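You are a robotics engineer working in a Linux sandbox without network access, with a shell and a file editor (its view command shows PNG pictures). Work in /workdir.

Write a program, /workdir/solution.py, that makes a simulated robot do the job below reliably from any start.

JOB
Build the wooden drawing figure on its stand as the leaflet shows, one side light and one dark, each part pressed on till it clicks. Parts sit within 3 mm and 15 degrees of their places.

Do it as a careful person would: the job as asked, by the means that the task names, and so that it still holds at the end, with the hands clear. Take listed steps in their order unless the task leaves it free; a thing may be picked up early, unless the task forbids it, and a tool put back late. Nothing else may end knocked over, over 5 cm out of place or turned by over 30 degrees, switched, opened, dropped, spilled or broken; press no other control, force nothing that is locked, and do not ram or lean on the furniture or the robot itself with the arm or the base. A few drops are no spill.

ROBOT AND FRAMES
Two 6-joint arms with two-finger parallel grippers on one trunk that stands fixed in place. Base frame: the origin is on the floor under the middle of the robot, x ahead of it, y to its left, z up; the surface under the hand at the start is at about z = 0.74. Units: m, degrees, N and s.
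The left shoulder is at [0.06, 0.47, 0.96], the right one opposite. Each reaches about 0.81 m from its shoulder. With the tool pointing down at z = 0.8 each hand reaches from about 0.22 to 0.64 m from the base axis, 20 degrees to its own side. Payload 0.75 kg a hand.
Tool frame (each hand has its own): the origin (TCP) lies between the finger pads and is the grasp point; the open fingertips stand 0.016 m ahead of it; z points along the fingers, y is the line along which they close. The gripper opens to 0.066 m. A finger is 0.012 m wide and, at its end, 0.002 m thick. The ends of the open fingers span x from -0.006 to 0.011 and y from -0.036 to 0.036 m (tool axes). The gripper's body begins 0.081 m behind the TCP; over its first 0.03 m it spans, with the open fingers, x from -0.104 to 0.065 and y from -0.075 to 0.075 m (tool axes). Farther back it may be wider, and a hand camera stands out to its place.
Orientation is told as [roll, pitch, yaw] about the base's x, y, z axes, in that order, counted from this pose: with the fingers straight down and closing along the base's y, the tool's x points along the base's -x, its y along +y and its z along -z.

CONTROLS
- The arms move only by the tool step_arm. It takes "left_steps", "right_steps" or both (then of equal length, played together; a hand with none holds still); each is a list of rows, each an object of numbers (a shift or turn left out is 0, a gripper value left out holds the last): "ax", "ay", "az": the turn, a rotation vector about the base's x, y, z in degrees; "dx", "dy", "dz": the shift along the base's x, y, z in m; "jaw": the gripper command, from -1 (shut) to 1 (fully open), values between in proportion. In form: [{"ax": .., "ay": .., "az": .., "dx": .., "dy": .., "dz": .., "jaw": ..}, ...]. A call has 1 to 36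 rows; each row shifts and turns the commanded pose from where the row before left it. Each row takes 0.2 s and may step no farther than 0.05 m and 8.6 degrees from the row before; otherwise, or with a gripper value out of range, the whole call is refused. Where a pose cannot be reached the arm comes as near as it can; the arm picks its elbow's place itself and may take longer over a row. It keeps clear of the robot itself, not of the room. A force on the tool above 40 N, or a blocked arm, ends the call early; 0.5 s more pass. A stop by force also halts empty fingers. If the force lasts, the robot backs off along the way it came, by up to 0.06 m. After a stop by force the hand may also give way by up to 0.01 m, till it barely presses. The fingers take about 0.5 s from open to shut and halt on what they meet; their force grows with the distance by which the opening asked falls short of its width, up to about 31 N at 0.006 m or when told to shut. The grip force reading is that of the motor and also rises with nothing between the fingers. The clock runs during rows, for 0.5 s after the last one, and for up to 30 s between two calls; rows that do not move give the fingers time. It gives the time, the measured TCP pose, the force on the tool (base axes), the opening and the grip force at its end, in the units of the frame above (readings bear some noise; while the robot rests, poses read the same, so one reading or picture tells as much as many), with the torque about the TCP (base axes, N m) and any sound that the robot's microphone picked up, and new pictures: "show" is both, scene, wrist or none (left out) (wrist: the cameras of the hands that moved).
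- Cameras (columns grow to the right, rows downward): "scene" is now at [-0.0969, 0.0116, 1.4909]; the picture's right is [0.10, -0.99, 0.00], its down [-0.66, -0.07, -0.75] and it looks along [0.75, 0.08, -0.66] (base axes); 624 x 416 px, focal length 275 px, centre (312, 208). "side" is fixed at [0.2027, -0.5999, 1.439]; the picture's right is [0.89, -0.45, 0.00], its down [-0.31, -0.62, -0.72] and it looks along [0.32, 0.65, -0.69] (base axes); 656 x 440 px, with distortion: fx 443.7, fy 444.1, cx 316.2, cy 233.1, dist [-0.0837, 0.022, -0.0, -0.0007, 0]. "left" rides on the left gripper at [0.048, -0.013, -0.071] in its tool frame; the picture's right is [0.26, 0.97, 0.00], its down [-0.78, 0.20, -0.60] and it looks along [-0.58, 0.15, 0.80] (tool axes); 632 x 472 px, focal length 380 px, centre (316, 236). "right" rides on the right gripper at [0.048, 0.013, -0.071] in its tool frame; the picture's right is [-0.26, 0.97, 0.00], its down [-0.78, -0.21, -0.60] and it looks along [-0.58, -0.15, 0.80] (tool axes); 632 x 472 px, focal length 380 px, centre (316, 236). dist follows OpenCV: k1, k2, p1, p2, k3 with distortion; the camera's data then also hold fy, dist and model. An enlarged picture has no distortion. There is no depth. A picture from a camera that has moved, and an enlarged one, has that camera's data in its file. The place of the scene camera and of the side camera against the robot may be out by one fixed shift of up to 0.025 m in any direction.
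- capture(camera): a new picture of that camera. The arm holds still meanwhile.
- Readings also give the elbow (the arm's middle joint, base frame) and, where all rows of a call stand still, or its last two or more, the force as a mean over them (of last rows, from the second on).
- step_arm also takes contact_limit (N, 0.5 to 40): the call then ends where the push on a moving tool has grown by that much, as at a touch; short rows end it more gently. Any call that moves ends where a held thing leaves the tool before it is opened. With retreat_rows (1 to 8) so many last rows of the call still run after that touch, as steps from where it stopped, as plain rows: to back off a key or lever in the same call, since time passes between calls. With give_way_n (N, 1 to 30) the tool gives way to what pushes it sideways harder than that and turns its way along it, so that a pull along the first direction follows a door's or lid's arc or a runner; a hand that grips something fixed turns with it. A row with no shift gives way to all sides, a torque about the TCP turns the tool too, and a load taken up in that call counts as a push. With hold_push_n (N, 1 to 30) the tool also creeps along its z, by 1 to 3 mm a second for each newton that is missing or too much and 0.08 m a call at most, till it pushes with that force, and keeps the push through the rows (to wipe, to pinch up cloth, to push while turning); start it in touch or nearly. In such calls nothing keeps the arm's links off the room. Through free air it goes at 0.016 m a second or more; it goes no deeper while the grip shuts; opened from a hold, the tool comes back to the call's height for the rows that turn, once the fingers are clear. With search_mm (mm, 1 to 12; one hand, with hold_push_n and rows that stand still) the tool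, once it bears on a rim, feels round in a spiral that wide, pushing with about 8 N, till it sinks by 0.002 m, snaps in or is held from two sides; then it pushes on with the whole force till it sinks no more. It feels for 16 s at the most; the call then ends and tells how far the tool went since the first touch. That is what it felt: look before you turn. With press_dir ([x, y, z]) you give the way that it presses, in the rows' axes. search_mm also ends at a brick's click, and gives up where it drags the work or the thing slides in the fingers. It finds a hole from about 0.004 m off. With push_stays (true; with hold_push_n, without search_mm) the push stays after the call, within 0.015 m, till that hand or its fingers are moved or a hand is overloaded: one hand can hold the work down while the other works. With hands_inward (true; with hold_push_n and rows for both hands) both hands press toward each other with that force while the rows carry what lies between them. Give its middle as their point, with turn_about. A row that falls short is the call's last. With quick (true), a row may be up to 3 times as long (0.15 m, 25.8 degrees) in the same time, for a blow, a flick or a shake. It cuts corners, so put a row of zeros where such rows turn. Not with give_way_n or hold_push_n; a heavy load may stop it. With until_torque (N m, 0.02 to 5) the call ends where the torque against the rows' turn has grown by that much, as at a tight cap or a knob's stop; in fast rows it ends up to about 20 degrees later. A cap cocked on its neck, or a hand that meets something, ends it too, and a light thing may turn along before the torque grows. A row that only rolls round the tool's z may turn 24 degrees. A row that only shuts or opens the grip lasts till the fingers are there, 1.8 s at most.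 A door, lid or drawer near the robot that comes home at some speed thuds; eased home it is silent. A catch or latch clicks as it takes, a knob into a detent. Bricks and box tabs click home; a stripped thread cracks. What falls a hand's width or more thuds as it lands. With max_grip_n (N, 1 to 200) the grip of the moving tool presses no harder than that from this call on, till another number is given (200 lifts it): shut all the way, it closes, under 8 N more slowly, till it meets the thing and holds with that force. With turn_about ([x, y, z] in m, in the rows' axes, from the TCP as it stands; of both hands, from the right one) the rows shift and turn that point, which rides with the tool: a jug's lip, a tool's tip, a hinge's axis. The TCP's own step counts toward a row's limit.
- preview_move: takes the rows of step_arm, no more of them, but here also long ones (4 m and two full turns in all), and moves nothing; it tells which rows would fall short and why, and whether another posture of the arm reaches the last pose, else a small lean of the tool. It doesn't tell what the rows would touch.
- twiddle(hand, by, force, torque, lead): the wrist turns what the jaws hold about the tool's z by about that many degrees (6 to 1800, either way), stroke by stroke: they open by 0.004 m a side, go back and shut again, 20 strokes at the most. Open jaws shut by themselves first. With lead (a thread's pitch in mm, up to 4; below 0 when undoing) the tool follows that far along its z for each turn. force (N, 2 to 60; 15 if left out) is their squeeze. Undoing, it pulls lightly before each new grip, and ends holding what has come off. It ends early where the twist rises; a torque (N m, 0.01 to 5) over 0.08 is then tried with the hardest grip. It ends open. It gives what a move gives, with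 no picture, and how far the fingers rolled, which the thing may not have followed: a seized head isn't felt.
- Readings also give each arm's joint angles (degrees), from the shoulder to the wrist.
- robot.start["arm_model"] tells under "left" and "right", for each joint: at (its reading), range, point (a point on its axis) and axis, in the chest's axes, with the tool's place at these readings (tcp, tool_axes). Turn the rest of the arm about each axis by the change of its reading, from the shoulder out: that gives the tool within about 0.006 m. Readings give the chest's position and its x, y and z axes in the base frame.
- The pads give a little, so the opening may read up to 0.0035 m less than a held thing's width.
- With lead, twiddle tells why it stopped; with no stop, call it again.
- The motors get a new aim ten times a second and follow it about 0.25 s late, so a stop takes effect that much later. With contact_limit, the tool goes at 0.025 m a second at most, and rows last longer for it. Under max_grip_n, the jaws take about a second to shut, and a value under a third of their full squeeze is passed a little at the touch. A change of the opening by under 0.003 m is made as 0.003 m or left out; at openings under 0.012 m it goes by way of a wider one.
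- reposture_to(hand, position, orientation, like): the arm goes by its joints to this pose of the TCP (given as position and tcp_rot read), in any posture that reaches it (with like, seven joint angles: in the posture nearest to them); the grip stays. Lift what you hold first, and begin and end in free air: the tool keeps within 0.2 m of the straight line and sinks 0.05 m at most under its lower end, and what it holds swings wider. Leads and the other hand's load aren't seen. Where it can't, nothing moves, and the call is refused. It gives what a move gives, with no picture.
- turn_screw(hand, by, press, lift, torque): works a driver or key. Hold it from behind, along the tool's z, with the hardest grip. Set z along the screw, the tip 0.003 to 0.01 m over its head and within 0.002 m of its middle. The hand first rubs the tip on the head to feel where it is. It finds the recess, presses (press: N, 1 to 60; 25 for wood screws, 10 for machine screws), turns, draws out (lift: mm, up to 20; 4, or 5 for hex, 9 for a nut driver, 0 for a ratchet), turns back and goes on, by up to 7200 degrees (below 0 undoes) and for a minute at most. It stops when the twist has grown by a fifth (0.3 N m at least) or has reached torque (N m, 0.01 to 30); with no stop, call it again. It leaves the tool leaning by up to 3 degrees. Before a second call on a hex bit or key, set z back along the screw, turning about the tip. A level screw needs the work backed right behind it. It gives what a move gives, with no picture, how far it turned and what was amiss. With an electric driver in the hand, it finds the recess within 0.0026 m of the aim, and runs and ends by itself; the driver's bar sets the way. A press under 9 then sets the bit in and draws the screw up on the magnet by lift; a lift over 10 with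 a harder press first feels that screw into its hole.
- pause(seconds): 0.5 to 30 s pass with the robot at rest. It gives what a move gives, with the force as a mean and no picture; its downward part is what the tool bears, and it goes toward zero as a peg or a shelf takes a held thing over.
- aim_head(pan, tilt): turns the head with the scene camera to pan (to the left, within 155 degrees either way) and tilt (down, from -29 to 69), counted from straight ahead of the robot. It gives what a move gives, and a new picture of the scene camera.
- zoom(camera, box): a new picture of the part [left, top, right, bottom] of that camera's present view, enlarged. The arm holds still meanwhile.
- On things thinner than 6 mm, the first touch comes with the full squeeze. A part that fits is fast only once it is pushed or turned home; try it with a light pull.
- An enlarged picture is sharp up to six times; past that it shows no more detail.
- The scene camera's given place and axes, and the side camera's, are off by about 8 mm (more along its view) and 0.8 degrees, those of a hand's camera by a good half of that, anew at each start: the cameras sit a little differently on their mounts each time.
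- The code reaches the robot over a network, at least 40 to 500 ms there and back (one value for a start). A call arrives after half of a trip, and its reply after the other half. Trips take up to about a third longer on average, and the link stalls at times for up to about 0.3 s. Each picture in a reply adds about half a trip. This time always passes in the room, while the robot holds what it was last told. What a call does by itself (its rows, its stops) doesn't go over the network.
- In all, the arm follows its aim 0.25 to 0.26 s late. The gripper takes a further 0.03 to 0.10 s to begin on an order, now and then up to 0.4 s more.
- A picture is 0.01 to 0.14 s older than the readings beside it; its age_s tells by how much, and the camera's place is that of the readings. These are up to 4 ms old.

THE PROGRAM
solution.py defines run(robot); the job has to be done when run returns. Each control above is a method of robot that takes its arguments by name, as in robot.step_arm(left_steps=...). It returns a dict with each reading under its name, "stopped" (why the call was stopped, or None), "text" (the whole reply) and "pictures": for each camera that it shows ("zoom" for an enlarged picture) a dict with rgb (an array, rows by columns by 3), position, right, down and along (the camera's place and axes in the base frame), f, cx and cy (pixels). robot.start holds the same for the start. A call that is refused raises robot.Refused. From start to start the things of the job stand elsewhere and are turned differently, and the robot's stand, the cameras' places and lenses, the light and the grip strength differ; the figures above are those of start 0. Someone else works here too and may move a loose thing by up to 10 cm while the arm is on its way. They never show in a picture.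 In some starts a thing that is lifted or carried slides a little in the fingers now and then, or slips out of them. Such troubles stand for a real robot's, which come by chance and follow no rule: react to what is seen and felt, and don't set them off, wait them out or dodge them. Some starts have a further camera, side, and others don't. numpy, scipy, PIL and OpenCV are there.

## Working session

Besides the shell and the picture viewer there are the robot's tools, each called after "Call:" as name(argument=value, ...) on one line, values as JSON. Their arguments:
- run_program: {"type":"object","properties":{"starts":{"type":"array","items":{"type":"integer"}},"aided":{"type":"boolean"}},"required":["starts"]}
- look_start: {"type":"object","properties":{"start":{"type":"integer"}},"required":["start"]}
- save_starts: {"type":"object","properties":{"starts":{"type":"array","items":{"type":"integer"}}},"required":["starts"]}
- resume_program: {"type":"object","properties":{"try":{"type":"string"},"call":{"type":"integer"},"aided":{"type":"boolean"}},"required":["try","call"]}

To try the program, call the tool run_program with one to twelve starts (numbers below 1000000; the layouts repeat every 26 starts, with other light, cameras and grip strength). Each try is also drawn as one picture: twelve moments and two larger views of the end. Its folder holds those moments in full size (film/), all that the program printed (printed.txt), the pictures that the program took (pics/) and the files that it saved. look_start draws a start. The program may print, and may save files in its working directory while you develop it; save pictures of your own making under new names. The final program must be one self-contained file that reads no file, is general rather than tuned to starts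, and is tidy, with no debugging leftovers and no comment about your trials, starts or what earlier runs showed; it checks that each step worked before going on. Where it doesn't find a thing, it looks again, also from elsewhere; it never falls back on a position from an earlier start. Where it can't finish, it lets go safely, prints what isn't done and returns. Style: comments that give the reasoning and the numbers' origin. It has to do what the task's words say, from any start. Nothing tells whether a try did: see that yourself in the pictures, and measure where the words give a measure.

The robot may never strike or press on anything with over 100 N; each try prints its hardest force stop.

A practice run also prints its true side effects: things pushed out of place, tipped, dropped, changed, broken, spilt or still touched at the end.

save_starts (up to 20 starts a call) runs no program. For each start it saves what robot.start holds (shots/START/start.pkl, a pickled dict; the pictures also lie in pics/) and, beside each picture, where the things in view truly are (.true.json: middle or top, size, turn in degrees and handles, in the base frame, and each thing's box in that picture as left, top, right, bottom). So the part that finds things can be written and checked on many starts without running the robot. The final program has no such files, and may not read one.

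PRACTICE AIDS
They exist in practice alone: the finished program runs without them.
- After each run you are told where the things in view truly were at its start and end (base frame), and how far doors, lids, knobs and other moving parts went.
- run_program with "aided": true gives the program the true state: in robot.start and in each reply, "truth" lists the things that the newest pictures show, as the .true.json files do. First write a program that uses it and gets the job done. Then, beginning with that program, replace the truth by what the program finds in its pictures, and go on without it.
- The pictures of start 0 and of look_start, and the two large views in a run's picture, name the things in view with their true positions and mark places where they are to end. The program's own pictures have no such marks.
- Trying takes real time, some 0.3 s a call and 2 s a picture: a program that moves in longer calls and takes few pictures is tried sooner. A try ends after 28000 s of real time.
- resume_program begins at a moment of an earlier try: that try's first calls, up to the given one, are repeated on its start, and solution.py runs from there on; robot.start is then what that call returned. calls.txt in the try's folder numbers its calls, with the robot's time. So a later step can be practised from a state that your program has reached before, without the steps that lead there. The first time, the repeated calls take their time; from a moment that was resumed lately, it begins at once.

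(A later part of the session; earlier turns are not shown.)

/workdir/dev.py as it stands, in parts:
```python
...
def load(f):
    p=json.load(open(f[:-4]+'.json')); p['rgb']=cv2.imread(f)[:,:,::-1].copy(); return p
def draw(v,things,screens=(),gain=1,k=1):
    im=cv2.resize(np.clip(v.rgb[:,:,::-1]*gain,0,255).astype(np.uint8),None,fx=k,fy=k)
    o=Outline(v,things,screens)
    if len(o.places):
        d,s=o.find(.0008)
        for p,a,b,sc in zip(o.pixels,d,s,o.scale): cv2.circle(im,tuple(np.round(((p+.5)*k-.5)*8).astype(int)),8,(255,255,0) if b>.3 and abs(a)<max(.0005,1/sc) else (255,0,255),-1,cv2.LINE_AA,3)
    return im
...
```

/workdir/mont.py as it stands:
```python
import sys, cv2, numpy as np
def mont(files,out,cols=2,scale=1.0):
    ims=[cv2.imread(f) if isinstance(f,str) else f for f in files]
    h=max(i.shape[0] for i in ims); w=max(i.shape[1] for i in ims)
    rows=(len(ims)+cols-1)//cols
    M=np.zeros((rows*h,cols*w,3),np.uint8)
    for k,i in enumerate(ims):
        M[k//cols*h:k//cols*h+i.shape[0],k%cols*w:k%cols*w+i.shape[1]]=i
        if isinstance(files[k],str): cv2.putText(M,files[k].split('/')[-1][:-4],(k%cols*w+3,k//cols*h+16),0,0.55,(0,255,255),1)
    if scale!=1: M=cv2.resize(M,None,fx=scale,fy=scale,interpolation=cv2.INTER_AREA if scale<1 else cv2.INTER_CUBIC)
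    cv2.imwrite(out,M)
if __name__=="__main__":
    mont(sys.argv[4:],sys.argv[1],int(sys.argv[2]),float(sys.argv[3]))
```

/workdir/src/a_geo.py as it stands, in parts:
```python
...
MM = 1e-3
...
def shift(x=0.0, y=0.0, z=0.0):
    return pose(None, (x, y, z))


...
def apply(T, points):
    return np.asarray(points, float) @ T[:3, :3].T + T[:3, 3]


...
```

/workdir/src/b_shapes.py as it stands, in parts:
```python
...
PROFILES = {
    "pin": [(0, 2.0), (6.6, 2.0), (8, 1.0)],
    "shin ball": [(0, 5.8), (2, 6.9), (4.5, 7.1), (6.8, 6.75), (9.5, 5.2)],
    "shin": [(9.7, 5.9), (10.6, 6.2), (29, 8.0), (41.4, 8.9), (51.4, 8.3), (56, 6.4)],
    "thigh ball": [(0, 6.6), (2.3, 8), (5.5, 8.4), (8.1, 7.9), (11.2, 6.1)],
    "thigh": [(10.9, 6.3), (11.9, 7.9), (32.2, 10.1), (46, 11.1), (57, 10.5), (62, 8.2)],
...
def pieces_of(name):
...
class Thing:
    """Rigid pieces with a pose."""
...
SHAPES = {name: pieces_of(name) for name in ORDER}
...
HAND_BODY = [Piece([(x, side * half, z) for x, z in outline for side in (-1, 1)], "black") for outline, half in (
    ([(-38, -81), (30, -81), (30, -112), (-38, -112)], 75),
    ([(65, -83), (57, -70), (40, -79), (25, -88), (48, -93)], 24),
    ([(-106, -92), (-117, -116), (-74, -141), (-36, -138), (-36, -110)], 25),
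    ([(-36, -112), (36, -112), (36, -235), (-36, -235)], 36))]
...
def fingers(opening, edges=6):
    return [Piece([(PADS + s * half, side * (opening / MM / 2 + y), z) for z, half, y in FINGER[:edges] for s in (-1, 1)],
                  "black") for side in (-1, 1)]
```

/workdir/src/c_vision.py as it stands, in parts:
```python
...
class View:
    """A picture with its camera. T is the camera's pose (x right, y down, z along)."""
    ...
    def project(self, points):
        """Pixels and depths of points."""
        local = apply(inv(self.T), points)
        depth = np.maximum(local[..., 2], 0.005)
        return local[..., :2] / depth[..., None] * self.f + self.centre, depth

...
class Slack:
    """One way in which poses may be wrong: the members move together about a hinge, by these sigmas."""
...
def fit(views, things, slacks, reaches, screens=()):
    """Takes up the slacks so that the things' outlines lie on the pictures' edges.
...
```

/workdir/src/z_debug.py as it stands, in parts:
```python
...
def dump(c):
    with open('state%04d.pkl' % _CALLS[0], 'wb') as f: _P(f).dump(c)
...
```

```bash
cd /workdir; cat src/i_work.py src/z_debug.py e10.py dev.py t1.py lg.py
```

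```text
# ---------------------------------------------------------------------------
# Handling the parts
# ---------------------------------------------------------------------------

class Worker(Foreman):
    """Takes parts, puts them down and presses them on."""

    def take(self, name, step):
        """Takes a part as planned. Gives False, with nothing touched, if it doesn't lie as was thought."""
        arm, thing = step.arm, self.things[name]
        thing.T, opening = step.start, min(step.width + CLEARANCE, STROKE)

        def goal():
            return self.obstacles(thing).backed_off(thing.T @ step.grip, opening)[0]
        planned = goal()
        self.spent[name].append((arm.name, planned))
        self.travel(arm, lookout(planned))
        view, hand, _ = self.look(arm, 0.025)
        if thing.score < 0.6:
            self.take_stock(TopView([view], [hand]))
        far, turned = gap(planned, goal())
        if self.things.get(name) is not thing or thing.score < 0.45 or far > 0.012 or turned > 12 * DEG:
            return False
        arm.jaws(opening)
        arm.reach(goal() @ shift(0, 0, -0.03))
        self.look(arm, 0)
        arm.reach(hover(goal(), 6 * MM, 6 * MM))
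        self.look(arm, 0)
        arm.settle(ORIGIN, goal()[:3, 3], 4 * MM, (0.9, 3))
        any(arm.nudge(ORIGIN, goal()[:3, 3], 0, (2, 0.8)) for _ in range(3))
        log("miss", (inv(goal()) @ arm.where())[:3, 3] / MM, rotvec(inv(goal()) @ arm.where()) / DEG, "tips", self.obstacles().tips(arm.where(), arm.opening) / MM, arm.trim / DEG * 10)
        arm.jaws(0)
        arm.step([{}])
        log("closed", arm.opening / MM, step.width / MM)
        # The pads give by up to 3.5 mm. A rough grip may also turn the part between them.
        if arm.opening < (4 * MM if step.rough else step.width - 5 * MM) or arm.opening > step.width + 4 * MM:
            raise Setback(f"the fingers closed to {arm.opening / MM:.0f} mm on the {name}, not to {step.width / MM:.0f}")
        # The pads centre and square the part; along their faces it stays as it lay.
        slip = inv(arm.where()) @ thing.T @ step.grip
        arm.grip = shift(slip[0, 3], 0, slip[2, 3]) @ ry(rotvec(slip)[1]) @ inv(step.grip)
        arm.load, arm.source = self.things.pop(name), arm.where()
        # The stand weighs 0.6 kg; the parts are too light to matter.
        arm.weight = 5.9 if name == "stand" else 0.0
        arm.reach(hover(arm.source, 0.02), hover(arm.source, 0.05))
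        self.look_in_hand(arm)
        return True

    def look_in_hand(self, arm):
        """Finds how the load sits between the fingers. Gives the hand's view, the hand and the load."""
        view, hand = self.hand_view(arm)
        if arm.opening < 4 * MM:
            raise Setback(f"the {arm.load.name} has left the fingers")
        pads, tried = hand.T @ shift(PADS * MM, 0, 0.008), []
        for pitch, slide in itertools.product((0, 15, -15), (0, 7, -7)):
            part = Thing(arm.load.name, pads @ shift(slide * MM) @ ry(pitch * DEG) @ inv(pads) @ hand.T @ arm.grip)
            slack = Slack([part], pads, (3, 1.5, 3), (4, 10, 3))
            fit([view], [part], [slack], (5, 4, 3, 2, 1, 1), [hand, *self.figure])
            tried.append(part)
            if part.score > 0.55:
                break
        part = max(tried, key=lambda part: part.score + 0.1 * (part is tried[0]))
        change = inv(pads) @ part.T @ inv(hand.T @ arm.grip) @ pads
        if part.score > 0.45:
            arm.grip = inv(hand.T) @ part.T
        part.T = hand.T @ arm.grip
        log("held", view, [part], [hand], change[:3, 3] / MM, rotvec(change) / DEG, arm.opening / MM, len(tried))
        return view, hand, part

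    def let_go(self, arm, T):
        """Opens the hand a little, leaving its load at T."""
        thing, arm.load, arm.weight = arm.load, None, 0.0
        thing.T, self.things[thing.name] = T, thing
        # The arm stops pushing as the fingers open, but its command stays; that is taken back in one row.
        arm.jaws(min(arm.opening + 9 * MM, STROKE))
        arm.drive([arm.q + arm.lag(arm.q, 0)], 1.2)
        return thing

    def withdraw(self, arm):
        arm.reach(arm.where() @ shift(0, 0, -0.025), lookout(arm.where()))

    def put(self, arm, place, planned):
        """Puts a hand's load down at a place. If it has turned in the fingers, the planned tool pose is kept to as needed."""
        obstacles, middle = self.obstacles(arm), apply(place, arm.load.middle)
        for share in (1, 0.7, 0.4, 0):
            T = blend(planned, place @ inv(arm.grip), share)
            T = shift(*middle - apply(T @ arm.grip, arm.load.middle)) @ T
            points = apply(T @ arm.grip, arm.load.points)
            T = hover(T, -min((points[:, 2] - self.board.floor(points)).min(), obstacles.tips(T, arm.opening)))
            if np.isfinite(strain(arm, np.array([T, lookout(T)])).sum() + obstacles.reaching(arm, T, arm.opening + 9 * MM)):
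                break
        self.travel(arm, hover(T, 0.04))
        self.look(arm, 0.02)
        arm.reach(hover(T, 0.012))
        self.look(arm, 0)
        arm.nudge(ORIGIN, T[:3, 3], -1.5 * MM, (1.5, 0))
        log("put down", share, (arm.where() - T)[:3, 3] / MM, arm.force)
        if arm.weight:
            arm.weight = 0.0
            arm.nudge(ORIGIN, T[:3, 3], -1.5 * MM, (9, 0))
        thing = self.let_go(arm, arm.where() @ arm.grip)
        thing.T = turn(lean(thing), thing.centre) @ thing.T
        self.board.bear(thing, thing.centre + UP)
        self.withdraw(arm)
        view, hand, _ = self.look(arm, 0.01)
        if thing.score < 0.6:
            self.take_stock(TopView([view], [hand]))

    def seat(self, name):
        """A part's place on the pins that bear it, turned as the stand is."""
        places = [(self.things[below].T @ inv(seat_of(below)) @ seat_of(name))[:3, 3] for below in bearers_of(name)]
        return pose(self.site[:3, :3], np.mean(places, axis=0))

    def post_watcher(self, arm, point):
        """Brings a hand to where it sees a joint from the front and its own side, nearly level. Tells whether it can."""
        options = list(itertools.product((0.24, 0.30), (25, 40, 55), (12, 22, 34)))
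        ways = [far * np.array([-np.sin(a * DEG) * np.cos(e * DEG), arm.side * np.cos(a * DEG) * np.cos(e * DEG), np.sin(e * DEG)])
                for far, a, e in options]
        costs = [((a - 35) / 20) ** 2 + ((e - 12) / 15) ** 2 + 5 * far for far, a, e in options]
        T = self.obstacles(arm).vantage(arm, point, ways, costs)
        if T is None:
            return False
        self.go(arm, T)
        return bool(self.look(arm, 0.04)[2])

    def hand_zoom(self, arm, point, width):
        """An enlarged picture of what lies around a point in a hand's view."""
        view = arm.lens
        view.T = arm.where() @ arm.camera
        pixel, depth = view.project(point)
        size = view.size * min(width * view.f / depth / view.size[0], 1)
        corner = np.clip(pixel - size / 2, 0, view.size - size)
        return self.hand_view(arm, self.robot.zoom(camera=arm.name, box=[*corner.tolist(), *(corner + size).tolist()])["pictures"]["zoom"])[0]

    def sight(self, arm, watcher, reach=0.0):
        """Measures the held part against its seat, from all sides that can see the joint.

        Gives the part's pose in the seat's frame. With a reach, the hand may be off by that much.
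        """
        own, hand, part = self.look_in_hand(arm)
        body = Thing("body", hand.T, HAND_BODY)
        rig, seat = [own, hand, body, part], self.seat(part.name)[:3, 3]
        point = (seat + part.centre) / 2 if reach else seat + 0.012 * UP
        views = [self.scene_zoom(point)] + ([self.hand_zoom(watcher, point, 0.16 + 4 * reach)] if watcher else [])
        bearers = [self.things[below] for below in bearers_of(part.name) if below != "stand"]
        slacks = [Slack([view], shift(*point), *sigmas) for view, sigmas in zip(views, ((2, 0.3), (4, 1.5)))]
        slacks.append(self.figure_slack(2, 1.5))
        if reach:
            for view, slack in zip(views, slacks):
                slack.move(np.r_[-search([view], self.figure, rig[1:], 0.012), 0, 0, 0])
            fit(views, self.figure, slacks, (3, 2, 1.5), rig[1:])
            change = shift(*search(views, [part], [hand, body, *self.figure], reach))
            for member in rig:
                member.T = change @ member.T
        slacks += [Slack([below], below.T, 0.3, (0.1, 0.1, 0.1 if kind_of(below.name) in ROUND else 1)) for below in bearers]
        slacks += [Slack(rig, shift(*part.T[:3, 3]), 5, 2.5), Slack([part], hand.T @ shift(0, 0, 0.008), (1.5, 0.7, 1.5), (2, 4, 2))]
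        fit(views + [own], self.figure + [part], slacks, (4, 3, 2, 1.5, 1, 0.7) if reach else (2.5, 1.5, 1, 0.7), [hand, body])
        arm.seen_at(hand.T)
        arm.grip = inv(hand.T) @ part.T
        if watcher:
            watcher.seen_at(views[1].T @ inv(watcher.camera))
        miss = inv(self.seat(part.name)) @ part.T
        miss = miss @ max(symmetries(part.name), key=lambda way: np.trace(miss @ way))
        for view in views + [own]:
            log("", view, self.figure + [part], [hand, body])
        log("sight", miss[:3, 3] / MM, rotvec(miss) / DEG, "inhand", slacks[-1].used[:3] / MM, slacks[-1].used[3:] / DEG,
            "off", arm.off / MM, rotvec(arm.askew) / DEG, "site", self.site[:3, 3] / MM, rotvec(self.site) / DEG)
        if min(part.score, np.average([thing.score for thing in self.figure], weights=[thing.seen + 1 for thing in self.figure])) < 0.35:
            raise Setback(f"the {part.name} and its seat don't show where they should")
        return miss

    def seated(self, arm, height=0.0):
        """The tool's pose that holds its load squarely, that high over its seat, with the least turn."""
        name = arm.load.name
        poses = self.seat(name) @ shift(0, 0, height) @ symmetries(name) @ inv(arm.grip)
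        return max(poses, key=lambda T: np.trace(T[:3, :3] @ arm.where()[:3, :3].T))

    def line_up(self, arm, watcher, top):
        """Brings a load to 5 mm over the pin's top, so that the shoulder alone can lower it on. Tells whether it is there."""
        name = arm.load.name
        # A degree of yaw moves the hips' holes by 0.3 mm and the shoulders' pins by 0.65.
        limits = np.array([2, 2, 1.2 if name in ("hips", "chest") else 90 if kind_of(name) in ROUND else 4]) * DEG
        for _ in range(6):
            miss = self.sight(arm, watcher)
            mouth = self.seat(name)[:3, 3] + (top - 0.5 * MM) * UP
            if (np.abs(rotvec(miss)) > limits).any():
                arm.reach(self.seated(arm, top + 7 * MM), pace=0.25)
            elif arm.nudge(arm.grip[:3, 3], mouth, 5 * MM, (0.65, 3)):
                return True
            log("settled", arm.settle(arm.grip[:3, 3], mouth, 5 * MM, (0.45, 2.5)))
        return False

    def insert(self, arm, watcher):
        """Lowers a load onto its pin."""
        name = arm.load.name
        # The rod meets the hips 2 mm before the pins do.
        top = (PIN + 2 * (name == "hips")) * MM
        for _ in range(4):
            arm.reach(self.seated(arm, top + 0.01), pace=0.25)
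            arm.settle(arm.grip[:3, 3], self.seat(name)[:3, 3] + top * UP, 6 * MM, (1, 3))
            if not self.line_up(arm, watcher, top):
                break
            seat = self.seat(name)[:3, 3]
            arm.nudge(arm.grip[:3, 3], seat + (top - 0.5 * MM) * UP, -3 * MM, (9, 0))
            log("dip", (inv(self.seat(name)) @ arm.where() @ arm.grip)[:3, 3] / MM, arm.force)
            arm.nudge(arm.grip[:3, 3], seat, 0, (0.8, 0))
            log("down", (inv(self.seat(name)) @ arm.where() @ arm.grip)[:3, 3] / MM, arm.force)
            miss = self.sight(arm, watcher)
            # On the pin's rounded end the part may stick by friction; on the hole's rim it stays higher, and aside.
            if miss[2, 3] < 4 * MM or miss[2, 3] < 7 * MM and np.linalg.norm(miss[:2, 3]) < 1.2 * MM:
                return
            arm.reach(hover(arm.where(), 0.01), pace=0.25)
        raise Setback(f"the {name} doesn't find its pin")

    def mount(self, arm, grip):
        """Brings a hand's load onto its pin and presses it home. Grip is the hold that was planned."""
        name = arm.load.name
        turns = symmetries(name)
        T = self.seat(name) @ turns @ inv(arm.grip)
        index = best_seat(arm, T, seat_costs(arm, name, T, 0), arm.opening, self.obstacles(), 7 * MM)[1]
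        if index is None:
            raise Setback(f"the {name} sits too far askew in the fingers")
        self.travel(arm, entry(T[index]))
        watcher = self.other(arm)
        if not self.post_watcher(watcher, self.seat(name)[:3, 3] + 0.015 * UP):
            watcher = None
        self.sight(arm, watcher, 0.024)
        arm.reach(self.seated(arm, 0.028))
        self.insert(arm, watcher)
        for again in range(3):
            log("tips", lowest(inv(arm.grip), np.vstack([piece.points for piece in fingers(round(arm.opening, 3))])) / MM)
            self.press(arm)
            # The part sets itself straight on its pin, but keeps its yaw.
            held = inv(self.seat(name)) @ arm.where() @ arm.grip
            way = max(turns, key=lambda way: np.trace(way.T @ held))
            self.let_go(arm, self.seat(name) @ rz(rotvec(held @ way.T)[2] * (kind_of(name) not in ROUND)))
            if self.unlatched() < 0 or again == 2:
                break
            arm.reach(hover(self.things[name].T @ way @ grip, 2 * MM))
            arm.jaws(0)
            arm.load = self.things.pop(name)
            arm.grip = inv(arm.where()) @ hover(arm.load.T @ way, 1 * MM)
            self.sight(arm, watcher)
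        self.built.append(name)
        self.withdraw(arm)
        log("BUILT", name, self.unlatched(), rotvec(inv(self.site) @ self.things[name].T) / DEG)

    def unlatched(self):
        """How many of the figure's joints aren't home, going by the sounds."""
        return len(self.built) - 1 - sum(arm.snaps for arm in self.arms)

    def press(self, arm):
        """Pushes a load down till it snaps; that takes 5 to 8 N. Ends with a light push."""
        down, at = np.array([0, 1, 0, 0, 0, 0]), arm.grip[:3, 3]
        q = arm.q.copy()
        q[1] += (self.seat(arm.load.name)[2, 3] - apply(arm.where(), at)[2]) / arm.slopes(q, at)[2, 1]
        for push in (3, 6, 9, 12, 15):
            arm.drive([q + arm.lag(q, down) + push * arm.thrust(q, at)])
            log("push", push, (inv(self.seat(arm.load.name)) @ arm.where() @ arm.grip)[:3, 3] / MM, arm.force, arm.opening / MM)
            if self.unlatched() < 0:
                break
        arm.drive([arm.q + arm.lag(arm.q, 0) + 3 * arm.thrust(q, at)])
        log("eased", (inv(self.seat(arm.load.name)) @ arm.where() @ arm.grip)[:3, 3] / MM, arm.force)

    def advance(self):
        """Does the next carry."""
        name = self.to_do[0]
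        if name not in self.things:
            self.survey()
        if name not in self.things:
            self.seek([name])
        if name not in self.things:
            raise Setback(f"the {name} is not to be seen")
        if name == "stand":
            self.chosen_site = self.choose_site()
            if self.chosen_site is self.things[name].T:
                self.built.append(name)
                return
        # The feet are too low to be in the way; from the shins on, the figure is.
        other, step = self.hemmed_in() if name == "light shin" else (None, None)
        if other is None:
            other, step = self.next_step(name)
        log("STEP", other, step.arm.name, step.cost, step.final, step.rough, (step.goal @ step.grip)[:3, 2] * 10, (step.goal @ step.grip)[:3, 0] * 10)
        if not self.take(other, step):
            return
        if step.final and other != "stand":
            self.mount(step.arm, step.grip)
        else:
            self.put(step.arm, step.goal, step.goal @ step.grip)
            self.spent[other].clear()
            self.moved.add(other)

    def put_aside(self, arm):
        """Puts a load down on a free spot, the way up that it was taken."""
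        obstacles, (taken, lay) = self.obstacles(arm), (arm.source, arm.load.T)
        spots = [(self.site[:3, 3], 0)] if arm.weight else obstacles.free_spots(arm.load, self.site[:3, 3])
        middle = arm.load.centre
        options = [(shift(*(spot - middle) * (1, 1, 0)) @ turn((0, 0, yaw * DEG), middle), cost)
                   for spot, cost in spots for yaw in range(-90, 91, 15)] + [(np.eye(4), 20)]
        changes, costs = map(np.array, zip(*options))
        T = changes @ taken
        index = cheapest(costs + strain(arm, T) + strain(arm, lookout(T)),
                         lambda index: obstacles.reaching(arm, hover(T[index], 0.005), arm.opening + 9 * MM))[1]
        change = changes[index or -1]
        self.put(arm, change @ lay, change @ taken)

    def back_off(self, arm):
        """Gets a hand into free air after a setback."""
        arm.step([{}])
        if arm.load and arm.opening < 4 * MM:
            arm.load, arm.weight = None, 0.0
        if arm.load and self.unlatched() < 0:
            self.built.append(self.let_go(arm, self.seat(arm.load.name)).name)
        T = arm.where()
        if self.obstacles().finger_room(T, arm.opening) < 0.04 or T[2, 3] < FLOOR + 0.05:
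            if not arm.load:
                arm.jaws(min(arm.opening + 9 * MM, STROKE))
            # A load may be on a pin, so it goes straight up first.
            arm.reach(hover(T, 0.014 if arm.load else 0.002), hover(T, 0.02, 0.05))
        if arm.adrift:
            arm.anchor(arm.q + arm.lag(arm.q, 0))

    def recover(self):
        """Gets both hands free and empty, and takes stock anew."""
        for arm in self.arms:
            self.back_off(arm)
        for arm in self.arms:
            if arm.load:
                self.put_aside(arm)
        self.survey()
import pickle, time, sys, re
np.set_printoptions(precision=2, suppress=True, linewidth=200)
_N = [0]; _T0 = time.time(); _CALLS = [0]; _TRUTH = {}; _LOG = open('log.txt', 'w'); _RAW = open('raw.txt', 'w')
def _draw(v, things, screens=()):
    im = np.clip(v.rgb[:, :, ::-1], 0, 255).astype(np.uint8).copy()
    o = Outline(v, things, screens)
    if len(o.places):
        d, s = o.find(.0008)
        for p, a, b, sc in zip(o.pixels, d, s, o.scale):
            cv2.circle(im, tuple(np.round(p * 8).astype(int)), 7, (255, 255, 0) if b > .3 and abs(a) < max(.0005, 1 / sc) else (255, 0, 255), -1, cv2.LINE_AA, 3)
    return im
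def _short(n): return ''.join(w[:2] for w in n.split()) if 'fore' not in n else n[:2] + 'fa'
def log(*words):
    out = []; words = list(words)
    while words:
        w = words.pop(0)
        if isinstance(w, View):
            things, screens = words.pop(0), words.pop(0); _N[0] += 1
            im = _draw(w, things, screens); cv2.putText(im, '%d' % _N[0], (5, 30), 0, 1, (0, 255, 255), 2)
            cv2.imwrite('d%03d.jpg' % _N[0], im)
            pickle.dump((_CALLS[0], w.T, [(t.name, t.T) for t in things], [(t.name, t.T) for t in screens]), open('d%03d.pkl' % _N[0], 'wb'))
            out.append('d%03d' % _N[0] + ' ' + ' '.join('%s:%.2f' % (_short(t.name), t.score) for t in things if t.seen > 10))
        elif isinstance(w, (float, np.floating)): out.append('%.2f' % w)
        elif isinstance(w, np.ndarray): out.append('[' + ' '.join('%.1f' % x for x in w.ravel()) + ']')
        else: out.append(str(w))
    print('c%d %ds %dp' % (_CALLS[0], time.time() - _T0, time.process_time()), *out, file=_LOG, flush=True)
class Spy:
    def __init__(s, robot): s._r = robot; s.start = robot.start; s.Refused = robot.Refused
    def __getattr__(s, n):
        def f(**k):
            r = getattr(s._r, n)(**k); _CALLS[0] += 1
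            for t in r.get('truth', []): _TRUTH[t['name']] = t
            print('#%d' % _CALLS[0], n, {a: ('%d rows' % len(b), np.round(np.sum([[w.get(x, 0) for x in ('dx', 'dy', 'dz')] for w in b], 0), 4).tolist(), b[-1].get('jaw')) if a.endswith('steps') else b for a, b in k.items()}, '\n' + r['text'], file=_RAW, flush=True)
            extra = [l for l in r['text'].split('\n') if not re.match(r'((left|right) joints allow a turn about the tool.s z of|time_s|(left|right)_(position|tcp_rot|force|mean force|moment|mean moment|finger_gap|grasp_force|joint angles|elbow)|chest (position|axes)|head pan, tilt):', l)]
            if n in ('step_arm', 'reposture_to') and (r['stopped'] or extra): log('reply', n, r['stopped'], extra)
            return r
        return f
import ctypes, glob, os
cv2.setNumThreads(1)
for _f in glob.glob(os.path.dirname(np.__file__) + '/../*.libs/*openblas*'):
    for _n in ('scipy_openblas_set_num_threads64_', 'scipy_openblas_set_num_threads'):
        try: getattr(ctypes.CDLL(_f), _n)(1)
        except Exception: pass
class _P(pickle.Pickler):
    def persistent_id(s, o):
        if isinstance(o, type) and globals().get(o.__name__) is o: return ('cls', o.__name__)
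        if isinstance(o, Spy): return ('robot', 0)
        if isinstance(o, list) and o and isinstance(o[0], Piece):
            for n, p in SHAPES.items():
                if p is o: return ('shape', n)
def dump(c):
    with open('state%04d.pkl' % _CALLS[0], 'wb') as f: _P(f).dump(c)
def restore(path, robot):
    class U(pickle.Unpickler):
        def persistent_load(s, p): return globals()[p[1]] if p[0] == 'cls' else SHAPES[p[1]] if p[0] == 'shape' else robot
    return U(open(path, 'rb')).load()
RESUME = None
def run(robot):
    import traceback
    spy = Spy(robot); troubled = False; setbacks = 0
    if RESUME:
        c = restore('/workdir/runs/%s/state%04d.pkl' % RESUME, spy); _CALLS[0] = RESUME[1]
    else:
        c = Worker(spy); c.begin()
    for k in range(60):
        try:
            if not c.to_do:
                for a in c.arms: c.park(a)
                break
            if troubled: c.recover()
            else: dump(c); c.advance()
            troubled = False
        except (Setback, robot.Refused) as e:
            print(_CALLS[0], e); log('SETBACK', e); troubled = True; setbacks += 1
            if setbacks > 2: break
        except Exception: print(traceback.format_exc()[-600:]); break
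    print(c.built[-1:], sum(a.snaps for a in c.arms), len(c.built) - 1, _CALLS[0], int(time.time() - _T0))
import glob,json,pickle,os,sys,time
for _f in sorted(glob.glob('/workdir/src/[a-y]_*.py')): exec(compile(open(_f).read(),_f,'exec'))
from mont import mont
np.set_printoptions(precision=2,suppress=True,linewidth=200)
def load(f):
    p=json.load(open(f[:-4]+'.json')); p['rgb']=cv2.imread(f)[:,:,::-1].copy(); return p
def draw(v,things,screens=(),gain=1,k=1):
    im=cv2.resize(np.clip(v.rgb[:,:,::-1]*gain,0,255).astype(np.uint8),None,fx=k,fy=k)
    o=Outline(v,things,screens)
    if len(o.places):
        d,s=o.find(.0008)
        for p,a,b,sc in zip(o.pixels,d,s,o.scale): cv2.circle(im,tuple(np.round(((p+.5)*k-.5)*8).astype(int)),8,(255,255,0) if b>.3 and abs(a)<max(.0005,1/sc) else (255,0,255),-1,cv2.LINE_AA,3)
    return im
class Fake:
    def __init__(s,start): s.start=pickle.load(open(f'/workdir/shots/{start%26 if start%26<20 else 0}/start.pkl','rb'))
def cell(path):
    d=pickle.load(open(path,'rb')); s=int(path.split('start')[1].split('/')[0])
    c=Worker(Fake(s)); c.things={n:Thing(n,T) for n,T in d['things'].items()}; c.clutter=d['clutter']; c.built=d['built']; c.scene_fix=d['fix']
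    c.board=Board(d['board'])
    for a in c.arms:
        for k,v in d['arms'][a.name].items(): setattr(a,k,v)
        a.T=a.tool(a.q)
        if path.startswith("states"): a.note_pose(c.home(a)); a.aim=a.q
    return c

def state(run,call):
    s=int(run.split('start')[1])
    class U(pickle.Unpickler):
        def persistent_load(_,p): return globals()[p[1]] if p[0]=='cls' else SHAPES[p[1]] if p[0]=='shape' else Fake(s)
    return U(open('/workdir/runs/%s/state%04d.pkl'%(run,call),'rb')).load()
from dev import *
for s in map(int,sys.argv[1:]):
  c=cell(f'states/start{s}/state.pkl'); c.built=[]; out=[]; t0=time.time(); n=0
  for name in ORDER:
    if name not in c.things: c.things[name]=Thing(name,shift(.4,.36 if 'light' in name else -.36+.05*len(c.things)%2*0,TABLE)@RESTS[name][0])
  def do(nm,st,tag=''):
    t=c.things[nm]; out.append('%s%s:%s%.0f%s'%(tag,''.join(w[:2] for w in nm.split()),st.arm.name[0],st.cost,'' if st.final else '>(%.2f,%.2f,%s%s)'%(*st.goal[:2,3],'u' if st.goal[2,2]>.9 else 'l','R' if st.rough else '')))
    t.T=st.goal
    if not st.final: c.moved.add(nm)
  for name in ORDER:
    if name=='stand':
        c.chosen_site=c.choose_site()
        if c.chosen_site is c.things['stand'].T: c.built.append(name); continue
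    if name=='light shin':
        while (r:=c.hemmed_in())[0]: do(*r,'H')
    for k in range(8):
        try: nm,st=c.next_step(name)
        except Setback as e: out.append('FAIL '+str(e)); break
        do(nm,st)
        if st.final: break
    else: out.append('LOOP')
    c.things[name].T=c.site@seat_of(name)
    c.built.append(name)
  print(s,'%.0fs'%(time.time()-t0),c.site[:2,3],len(out),' '.join(out),flush=True)
import sys,re
run,a,b=sys.argv[1],int(sys.argv[2]),int(sys.argv[3]); pat=sys.argv[4] if len(sys.argv)>4 else None
for l in open(f'runs/{run}/log.txt'):
    w=l.rstrip().split(' '); n=int(w[0][1:]); t=' '.join(w[3:])
    if not a<=n<=b: continue
    if pat=='m':
        if re.match(r' d\d|held|look|settled|tips|miss|closed|stock|figure|put down',t): continue
        t=re.sub(r'inhand.*','',t); t=t.replace("reply step_arm None ",'')
    elif pat and not re.search(pat,t): continue
    print(n,t[:210])
```

```bash
cd /workdir; ls runs | tail -5; python3 lg.py 031_start9 440 720 | grep -n -E "BUILT|sight|^[0-9]+  d" | tail -60 | cut -c1-200; grep -B25 -h "^heard" runs/031_start*/raw.txt | grep -E "^#" | awk '{print $2}' | sort | uniq -c; grep -h "^heard" runs/0[23]*/raw.txt | sort | uniq -c
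```

```text
030_start4
030_start9
031_start16
031_start4
031_start9
71:545  d216 st:0.51 lish:0.33 dash:0.51 lith:0.62 dath:0.74 hi:0.72 ch:0.69
72:545 sight [32.2 2.6 50.0] [1.2 2.3 -1.4] inhand [0.0 0.0 -0.1] [0.1 -0.0 -0.0] off [3.1 -2.0 -0.9] [3.9 -0.7 -0.3] site [465.9 -32.6 751.4] [0.2 -0.3 -89.8]
74:556  d218 st:0.63 lifo:0.36 dafo:0.44 lish:0.54 dash:0.75 lith:0.67 dath:0.76 hi:0.74 ch:0.71
75:556  d219 st:0.63 lifo:0.36 dafo:0.44 lish:0.54 dash:0.75 lith:0.67 dath:0.76 hi:0.74 ch:0.71
76:556  d220 st:0.63 lifo:0.36 dafo:0.44 lish:0.54 dash:0.75 lith:0.67 dath:0.76 hi:0.74 ch:0.71
77:556 sight [-1.6 -0.4 13.5] [0.7 0.9 0.6] inhand [0.1 0.0 -0.0] [0.1 0.1 -0.1] off [2.9 -2.5 -0.8] [3.1 -1.3 -0.5] site [466.0 -32.9 751.3] [0.2 -0.3 -89.4]
80:564  d222 st:0.62 lifo:0.28 dafo:0.43 lish:0.56 dash:0.73 lith:0.67 dath:0.76 hi:0.74 ch:0.71
81:564  d223 st:0.62 lifo:0.28 dafo:0.43 lish:0.56 dash:0.73 lith:0.67 dath:0.76 hi:0.74 ch:0.71
82:564  d224 st:0.62 lifo:0.28 dafo:0.43 lish:0.56 dash:0.73 lith:0.67 dath:0.76 hi:0.74 ch:0.71
83:564 sight [-0.5 0.4 11.6] [1.3 1.0 0.5] inhand [0.1 0.0 -0.0] [0.2 0.2 0.0] off [2.6 -2.6 -1.1] [3.1 -1.3 -0.6] site [465.8 -33.0 751.3] [0.2 -0.3 -89.4]
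87:569  d226 st:0.63 lifo:0.33 dafo:0.43 lish:0.55 dash:0.75 lith:0.70 dath:0.76 hi:0.80 ch:0.67
88:569  d227 st:0.63 lifo:0.33 dafo:0.43 lish:0.55 dash:0.75 lith:0.70 dath:0.76 hi:0.80 ch:0.67
89:569  d228 st:0.63 lifo:0.33 dafo:0.43 lish:0.55 dash:0.75 lith:0.70 dath:0.76 hi:0.80 ch:0.67
90:569 sight [0.2 0.4 1.0] [0.4 0.0 0.6] inhand [0.1 -0.0 -0.0] [0.1 0.1 0.0] off [3.0 -2.7 -1.4] [2.8 -1.5 -0.4] site [465.5 -33.1 751.3] [0.2 -0.3 -89.4]
96:575 BUILT chest 0 [0.0 0.0 0.6]
106:600  d235 lith:0.81 dath:0.83 hi:0.79 ch:0.62 he:0.67
107:600  d236 lith:0.81 dath:0.83 hi:0.79 ch:0.62 he:0.67
108:600  d237 lith:0.81 dath:0.83 hi:0.79 ch:0.62 he:0.67
109:600 sight [-35.2 -7.5 47.6] [-0.6 -1.7 -0.1] inhand [0.0 -0.0 -0.1] [-0.1 -0.9 0.1] off [7.2 2.8 8.5] [-0.2 -2.8 0.2] site [465.9 -33.1 751.3] [0.2 -0.3 -89.2]
111:606  d239 st:0.86 lith:0.80 dath:0.94 hi:0.82 ch:0.59 he:0.75
112:606  d240 st:0.86 lith:0.80 dath:0.94 hi:0.82 ch:0.59 he:0.75
113:606  d241 st:0.86 lith:0.80 dath:0.94 hi:0.82 ch:0.59 he:0.75
114:606 sight [0.2 1.3 15.6] [0.5 0.7 -1.0] inhand [0.1 0.0 -0.1] [0.2 -1.5 0.0] off [8.4 2.0 7.0] [0.4 -2.4 1.1] site [465.8 -33.4 751.3] [0.2 -0.3 -89.4]
117:613  d243 st:0.86 lith:0.79 dath:0.93 hi:0.82 ch:0.59 he:0.73
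118:613  d244 st:0.86 lith:0.79 dath:0.93 hi:0.82 ch:0.59 he:0.73
119:613  d245 st:0.86 lith:0.79 dath:0.93 hi:0.82 ch:0.59 he:0.73
120:613 sight [0.4 0.1 12.3] [0.3 0.5 0.6] inhand [0.1 -0.0 -0.1] [-0.3 -1.3 0.0] off [9.1 1.5 7.0] [-0.4 -2.4 0.6] site [466.1 -33.3 751.3] [0.2 -0.3 -89.5]
123:619  d247 st:0.87 lith:0.79 dath:0.93 hi:0.82 ch:0.60 he:0.73
124:619  d248 st:0.87 lith:0.79 dath:0.93 hi:0.82 ch:0.60 he:0.73
125:619  d249 st:0.87 lith:0.79 dath:0.93 hi:0.82 ch:0.60 he:0.73
126:619 sight [-0.1 -0.8 12.0] [0.5 0.6 1.3] inhand [0.0 -0.0 -0.1] [0.1 -0.9 0.1] off [9.5 1.8 7.0] [-0.5 -2.3 0.5] site [466.2 -33.3 751.3] [0.1 -0.3 -89.4]
130:624  d251 st:0.86 lith:0.79 dath:0.93 hi:0.82 ch:0.64 he:0.68
131:624  d252 st:0.86 lith:0.79 dath:0.93 hi:0.82 ch:0.64 he:0.68
132:624  d253 st:0.86 lith:0.79 dath:0.93 hi:0.82 ch:0.64 he:0.68
133:624 sight [0.4 0.4 3.6] [0.4 0.8 1.0] inhand [0.2 -0.0 -0.3] [-0.0 -1.8 0.2] off [9.4 1.7 7.2] [-0.5 -2.2 0.5] site [466.2 -33.2 751.2] [0.1 -0.2 -89.4]
138:629 BUILT head 0 [-0.0 0.0 0.0]
148:650  d260 st:0.80 lith:0.87 dath:0.93 hi:0.79 ch:0.68 he:0.86 liupar:0.79
149:650  d261 st:0.80 lith:0.87 dath:0.93 hi:0.79 ch:0.68 he:0.86 liupar:0.79
150:650  d262 st:0.80 lith:0.87 dath:0.93 hi:0.79 ch:0.68 he:0.86 liupar:0.79
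151:650 sight [-1.2 -29.8 62.7] [1.9 0.8 -1.2] inhand [0.4 0.2 -1.3] [0.0 0.7 0.5] off [1.0 6.6 -0.7] [1.2 1.3 -1.5] site [467.2 -33.3 751.2] [0.1 -0.2 -89.5]
153:657  d264 st:0.86 lith:0.80 dath:0.92 hi:0.85 ch:0.61 he:0.90 liupar:0.38
154:657  d265 st:0.86 lith:0.80 dath:0.92 hi:0.85 ch:0.61 he:0.90 liupar:0.38
155:657  d266 st:0.86 lith:0.80 dath:0.92 hi:0.85 ch:0.61 he:0.90 liupar:0.38
156:657 sight [4.4 -5.1 13.8] [-8.3 -4.5 -3.4] inhand [-0.0 -0.1 -0.0] [-0.1 0.1 -0.2] off [2.0 5.8 0.4] [0.9 0.7 0.9] site [467.4 -33.2 751.1] [0.1 -0.2 -89.2]
159:668  d268 lith:0.91 hi:0.83 ch:0.70 he:0.90 liupar:0.76
160:668  d269 lith:0.91 hi:0.83 ch:0.70 he:0.90 liupar:0.76
161:668  d270 lith:0.91 hi:0.83 ch:0.70 he:0.90 liupar:0.76
162:668 sight [-6.1 1.7 13.7] [8.5 8.8 4.2] inhand [-0.4 -0.2 0.9] [0.2 -0.3 0.0] off [-1.5 5.8 1.0] [2.8 0.7 0.6] site [467.2 -33.4 751.1] [0.1 -0.2 -89.3]
165:679  d272 st:0.73 lith:0.81 dath:0.89 hi:0.84 ch:0.69 he:0.81 liupar:0.76
166:679  d273 st:0.73 lith:0.81 dath:0.89 hi:0.84 ch:0.69 he:0.81 liupar:0.76
167:679  d274 st:0.73 lith:0.81 dath:0.89 hi:0.84 ch:0.69 he:0.81 liupar:0.76
168:679 sight [-1.0 3.0 13.3] [1.8 1.8 1.0] inhand [-0.0 -0.0 0.1] [0.2 0.4 0.1] off [0.7 5.9 1.0] [1.9 1.1 0.8] site [466.9 -33.1 751.1] [0.1 -0.2 -89.5]
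171:690  d276 lith:0.89 dath:0.83 hi:0.85 ch:0.71 he:0.87 liupar:0.72
172:690  d277 lith:0.89 dath:0.83 hi:0.85 ch:0.71 he:0.87 liupar:0.72
173:690  d278 lith:0.89 dath:0.83 hi:0.85 ch:0.71 he:0.87 liupar:0.72
174:690 sight [-0.7 0.7 14.1] [2.7 2.9 2.3] inhand [0.0 -0.0 -0.0] [0.1 0.3 0.0] off [0.5 6.2 0.9] [1.7 1.2 0.8] site [466.7 -33.0 751.1] [0.0 -0.2 -89.7]
177:701  d280 st:0.90 lith:0.73 dath:0.90 hi:0.84 ch:0.71 he:0.86 liupar:0.30
178:701  d281 st:0.90 lith:0.73 dath:0.90 hi:0.84 ch:0.71 he:0.86 liupar:0.30
179:701  d282 st:0.90 lith:0.73 dath:0.90 hi:0.84 ch:0.71 he:0.86 liupar:0.30
180:701 sight [3.3 -6.3 11.3] [-10.0 -5.7 0.2] inhand [-0.4 -0.1 1.1] [0.4 -0.5 -0.1] off [0.7 6.9 1.4] [1.1 1.6 0.4] site [466.9 -32.9 751.0] [-0.0 -0.2 -89.4]
     18 step_arm
      1 zoom
      3 heard: pop
     19 heard: snap
      1 heard: thud
      1 heard: thud, thud
```

```bash
cd /workdir; ls runs/031_start9/pics | tail -22 | tr '\n' ' '; python3 mont.py v/a.png 2 1.0 runs/031_start9/d264.jpg runs/031_start9/d265.jpg runs/031_start9/d252.jpg runs/031_start9/d261.jpg; grep -B22 "^heard" runs/031_start*/raw.txt | grep -E "#[0-9]+ zoom" | head
```

```text
711_zoom.json 711_zoom.png 712_zoom.json 712_zoom.png 721_right.json 721_right.png 722_zoom.json 722_zoom.png 723_zoom.json 723_zoom.png 732_right.json 732_right.png 733_zoom.json 733_zoom.png 734_zoom.json 734_zoom.png 743_right.json 743_right.png 744_zoom.json 744_zoom.png 745_zoom.json 745_zoom.png 
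```

View /workdir/v/a.png

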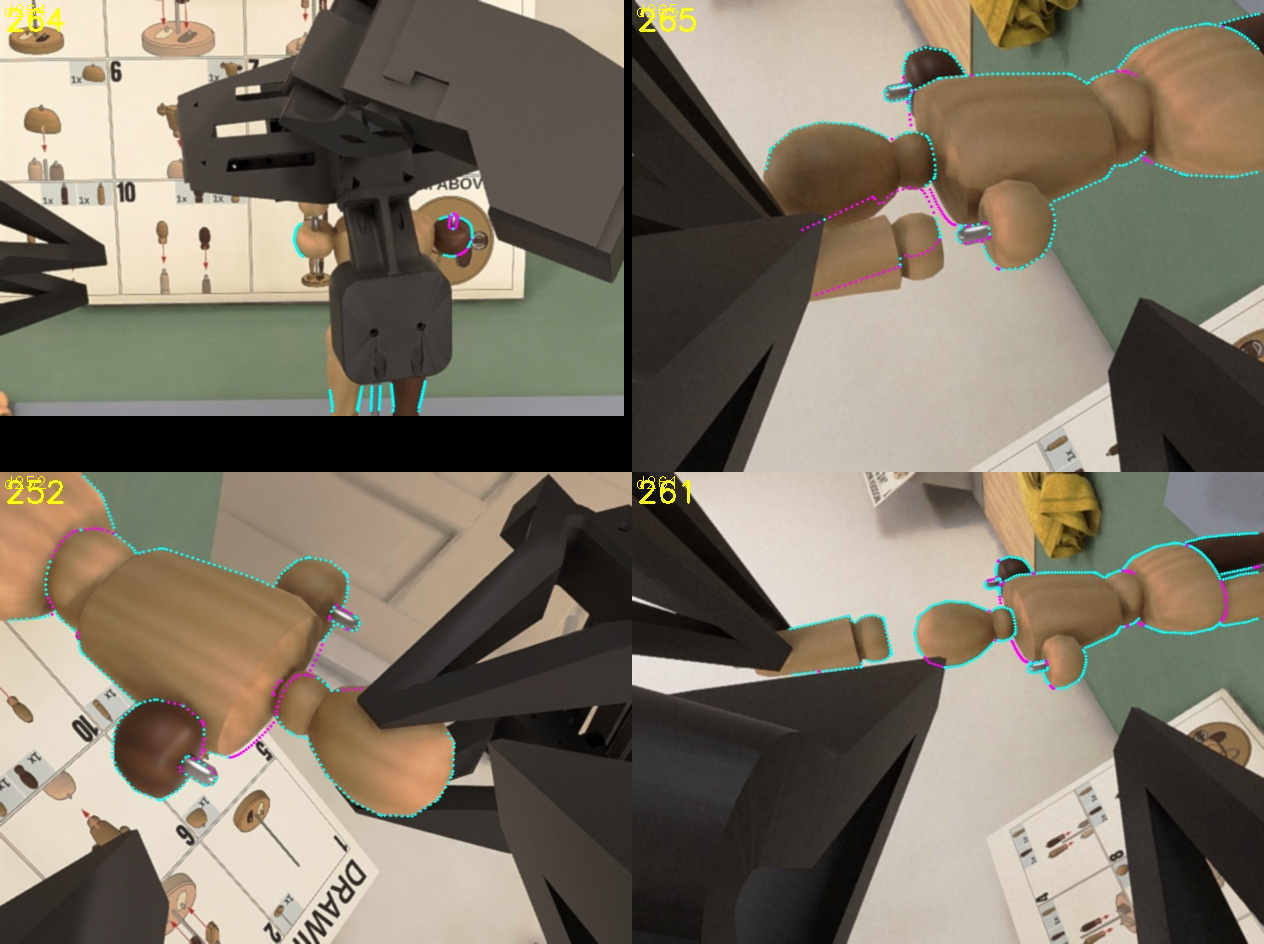

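```bash
cd /workdir; export OMP_NUM_THREADS=1 OPENBLAS_NUM_THREADS=1; cat >> dev.py <<'E'

def logged(run,n):
    "the view, things and screens of debug picture n"
    calls,T,things,screens=pickle.load(open(f'/workdir/runs/{run}/d{n:03d}.pkl','rb'))
    im=cv2.imread(f'/workdir/runs/{run}/d{n:03d}.jpg'); best=None
    for f in glob.glob(f'/workdir/runs/{run}/pics/*.png'):
        k=int(os.path.basename(f).split('_')[0])
        if not calls-6<=k<=calls+60: continue
        o=cv2.imread(f)
        if o.shape!=im.shape: continue
        e=np.abs(cv2.GaussianBlur(o,(0,0),.8).astype(int)-im).mean()
        if best is None or e<best[0]: best=e,f
    v=View(load(best[1])); v.T=T
    return v,things,screens
E
cat > t5.py <<'E'
from dev import *
from scipy.optimize import minimize
run='031_start9'
data=[logged(run,n) for n in (236,240,244,248,252,261,265,269,273,277,281,235,239,243)]
ims=[]
for v,things,screens in data[4:5]+data[7:8]:
    th=[Thing(n,T) for n,T in things if n in ('chest','head')]
    c=v.project(apply(th[0].T,(0,0,.058)))[0].astype(int)
    im=draw(v,th,[],k=3); x,y=np.clip(c*3-350,0,None); ims.append(im[y:y+700,x:x+700])
cv2.imwrite('v/a.png',np.hstack([np.pad(i,((0,700-i.shape[0]),(0,700-i.shape[1]),(0,0))) for i in ims]))
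pickle.dump([(v.__dict__,t,s) for v,t,s in data],open('/tmp/chest.pkl','wb'))
E
python3 t5.py
```

```text
(no output)
```

View /workdir/v/a.png

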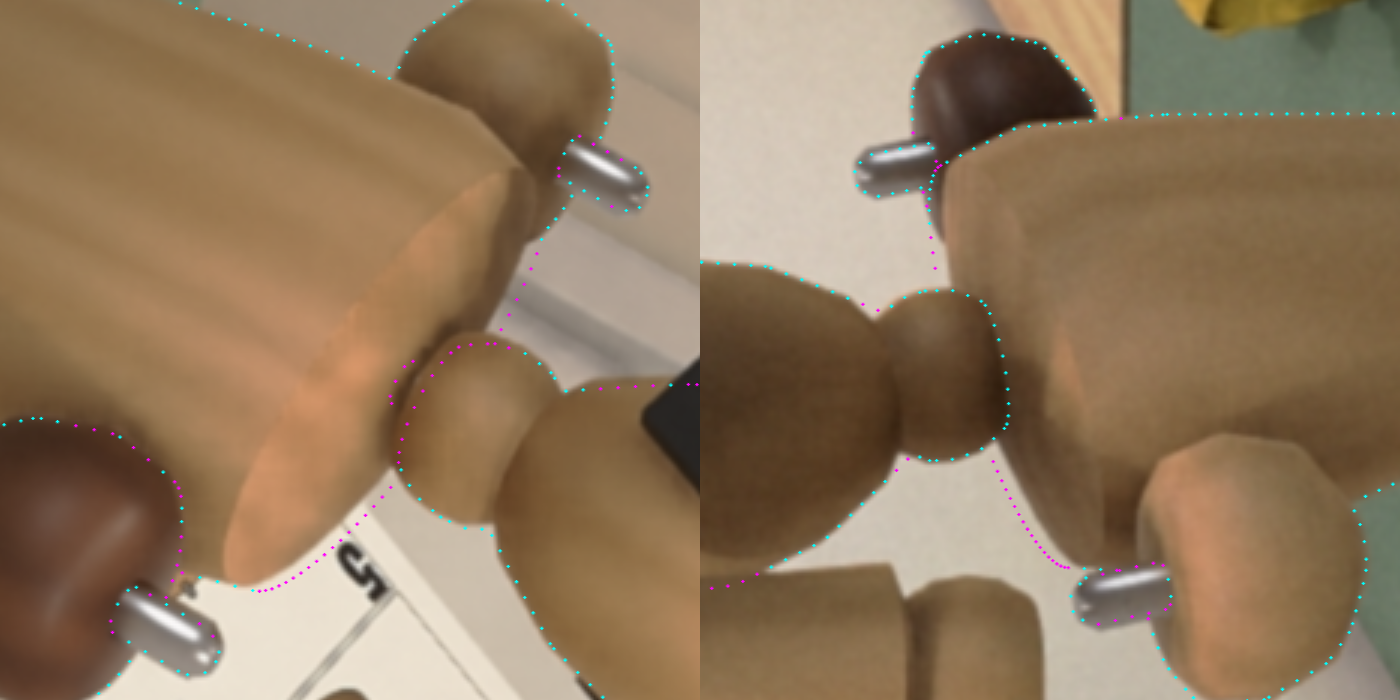

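```bash
cd /workdir; export OMP_NUM_THREADS=1 OPENBLAS_NUM_THREADS=1; cat > t5.py <<'E'
from dev import *
from scipy.optimize import minimize
raw=pickle.load(open('/tmp/chest.pkl','rb')); data=[]
for d,t,s in raw:
    v=View.__new__(View); v.__dict__.update(d); data.append((v,dict(t),s))
def run(prof,dz,show=False):
    PROFILES['chest']=prof; SHAPES['chest']=pieces_of('chest'); tot=[]
    for k,(v,t,s) in enumerate(data[:11]):
        T0=v.T.copy()
        th=[Thing(n,t[n]) for n in ('hips','chest')]
        scr=[Thing(n,T,fingers(.02) if n=='hand' else HAND_BODY) for n,T in s]+[Thing(n,T) for n,T in t.items() if 'arm' in n or n=='head' and k<5]
        if k>=5: th.append(Thing('head',t['chest']@shift(0,0,dz*MM)))
        fit([v],th,[Slack([v],th[1].T,1,.5)],(1.5,1),scr); v.T=T0
        tot.append([th[1].score,th[-1].score])
    return np.mean(tot,0)
base=PROFILES['chest'][:4]
print(run(PROFILES['chest'],63))
for h in (60,61,62):
  for r in (25.8,26.6):
    for ht,rt in ((63,10),(64,10),(65,10),(64,16)):
        print(h,r,ht,rt,run(base+[(h,r),(ht,rt)],63))
for dz in (62,63,64,65,66): print(dz,run(base+[(61,26.2),(64,10)],dz))
E
python3 t5.py
```

```text
[0.66 0.49]
60 25.8 63 10 [0.63 0.49]
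60 25.8 64 10 [0.63 0.53]
60 25.8 65 10 [0.66 0.55]
60 25.8 64 16 [0.69 0.56]
60 26.6 63 10 [0.64 0.5 ]
60 26.6 64 10 [0.64 0.54]
60 26.6 65 10 [0.68 0.56]
60 26.6 64 16 [0.7  0.57]
61 25.8 63 10 [0.69 0.55]
61 25.8 64 10 [0.69 0.6 ]
61 25.8 65 10 [0.71 0.59]
61 25.8 64 16 [0.72 0.58]
61 26.6 63 10 [0.72 0.54]
61 26.6 64 10 [0.72 0.58]
61 26.6 65 10 [0.75 0.59]
61 26.6 64 16 [0.74 0.58]
62 25.8 63 10 [0.75 0.53]
62 25.8 64 10 [0.75 0.57]
62 25.8 65 10 [0.76 0.57]
62 25.8 64 16 [0.76 0.57]
62 26.6 63 10 [0.71 0.53]
62 26.6 64 10 [0.72 0.57]
62 26.6 65 10 [0.72 0.57]
62 26.6 64 16 [0.71 0.56]
62 [0.71 0.46]
63 [0.71 0.6 ]
64 [0.71 0.76]
65 [0.7  0.63]
66 [0.69 0.45]
```

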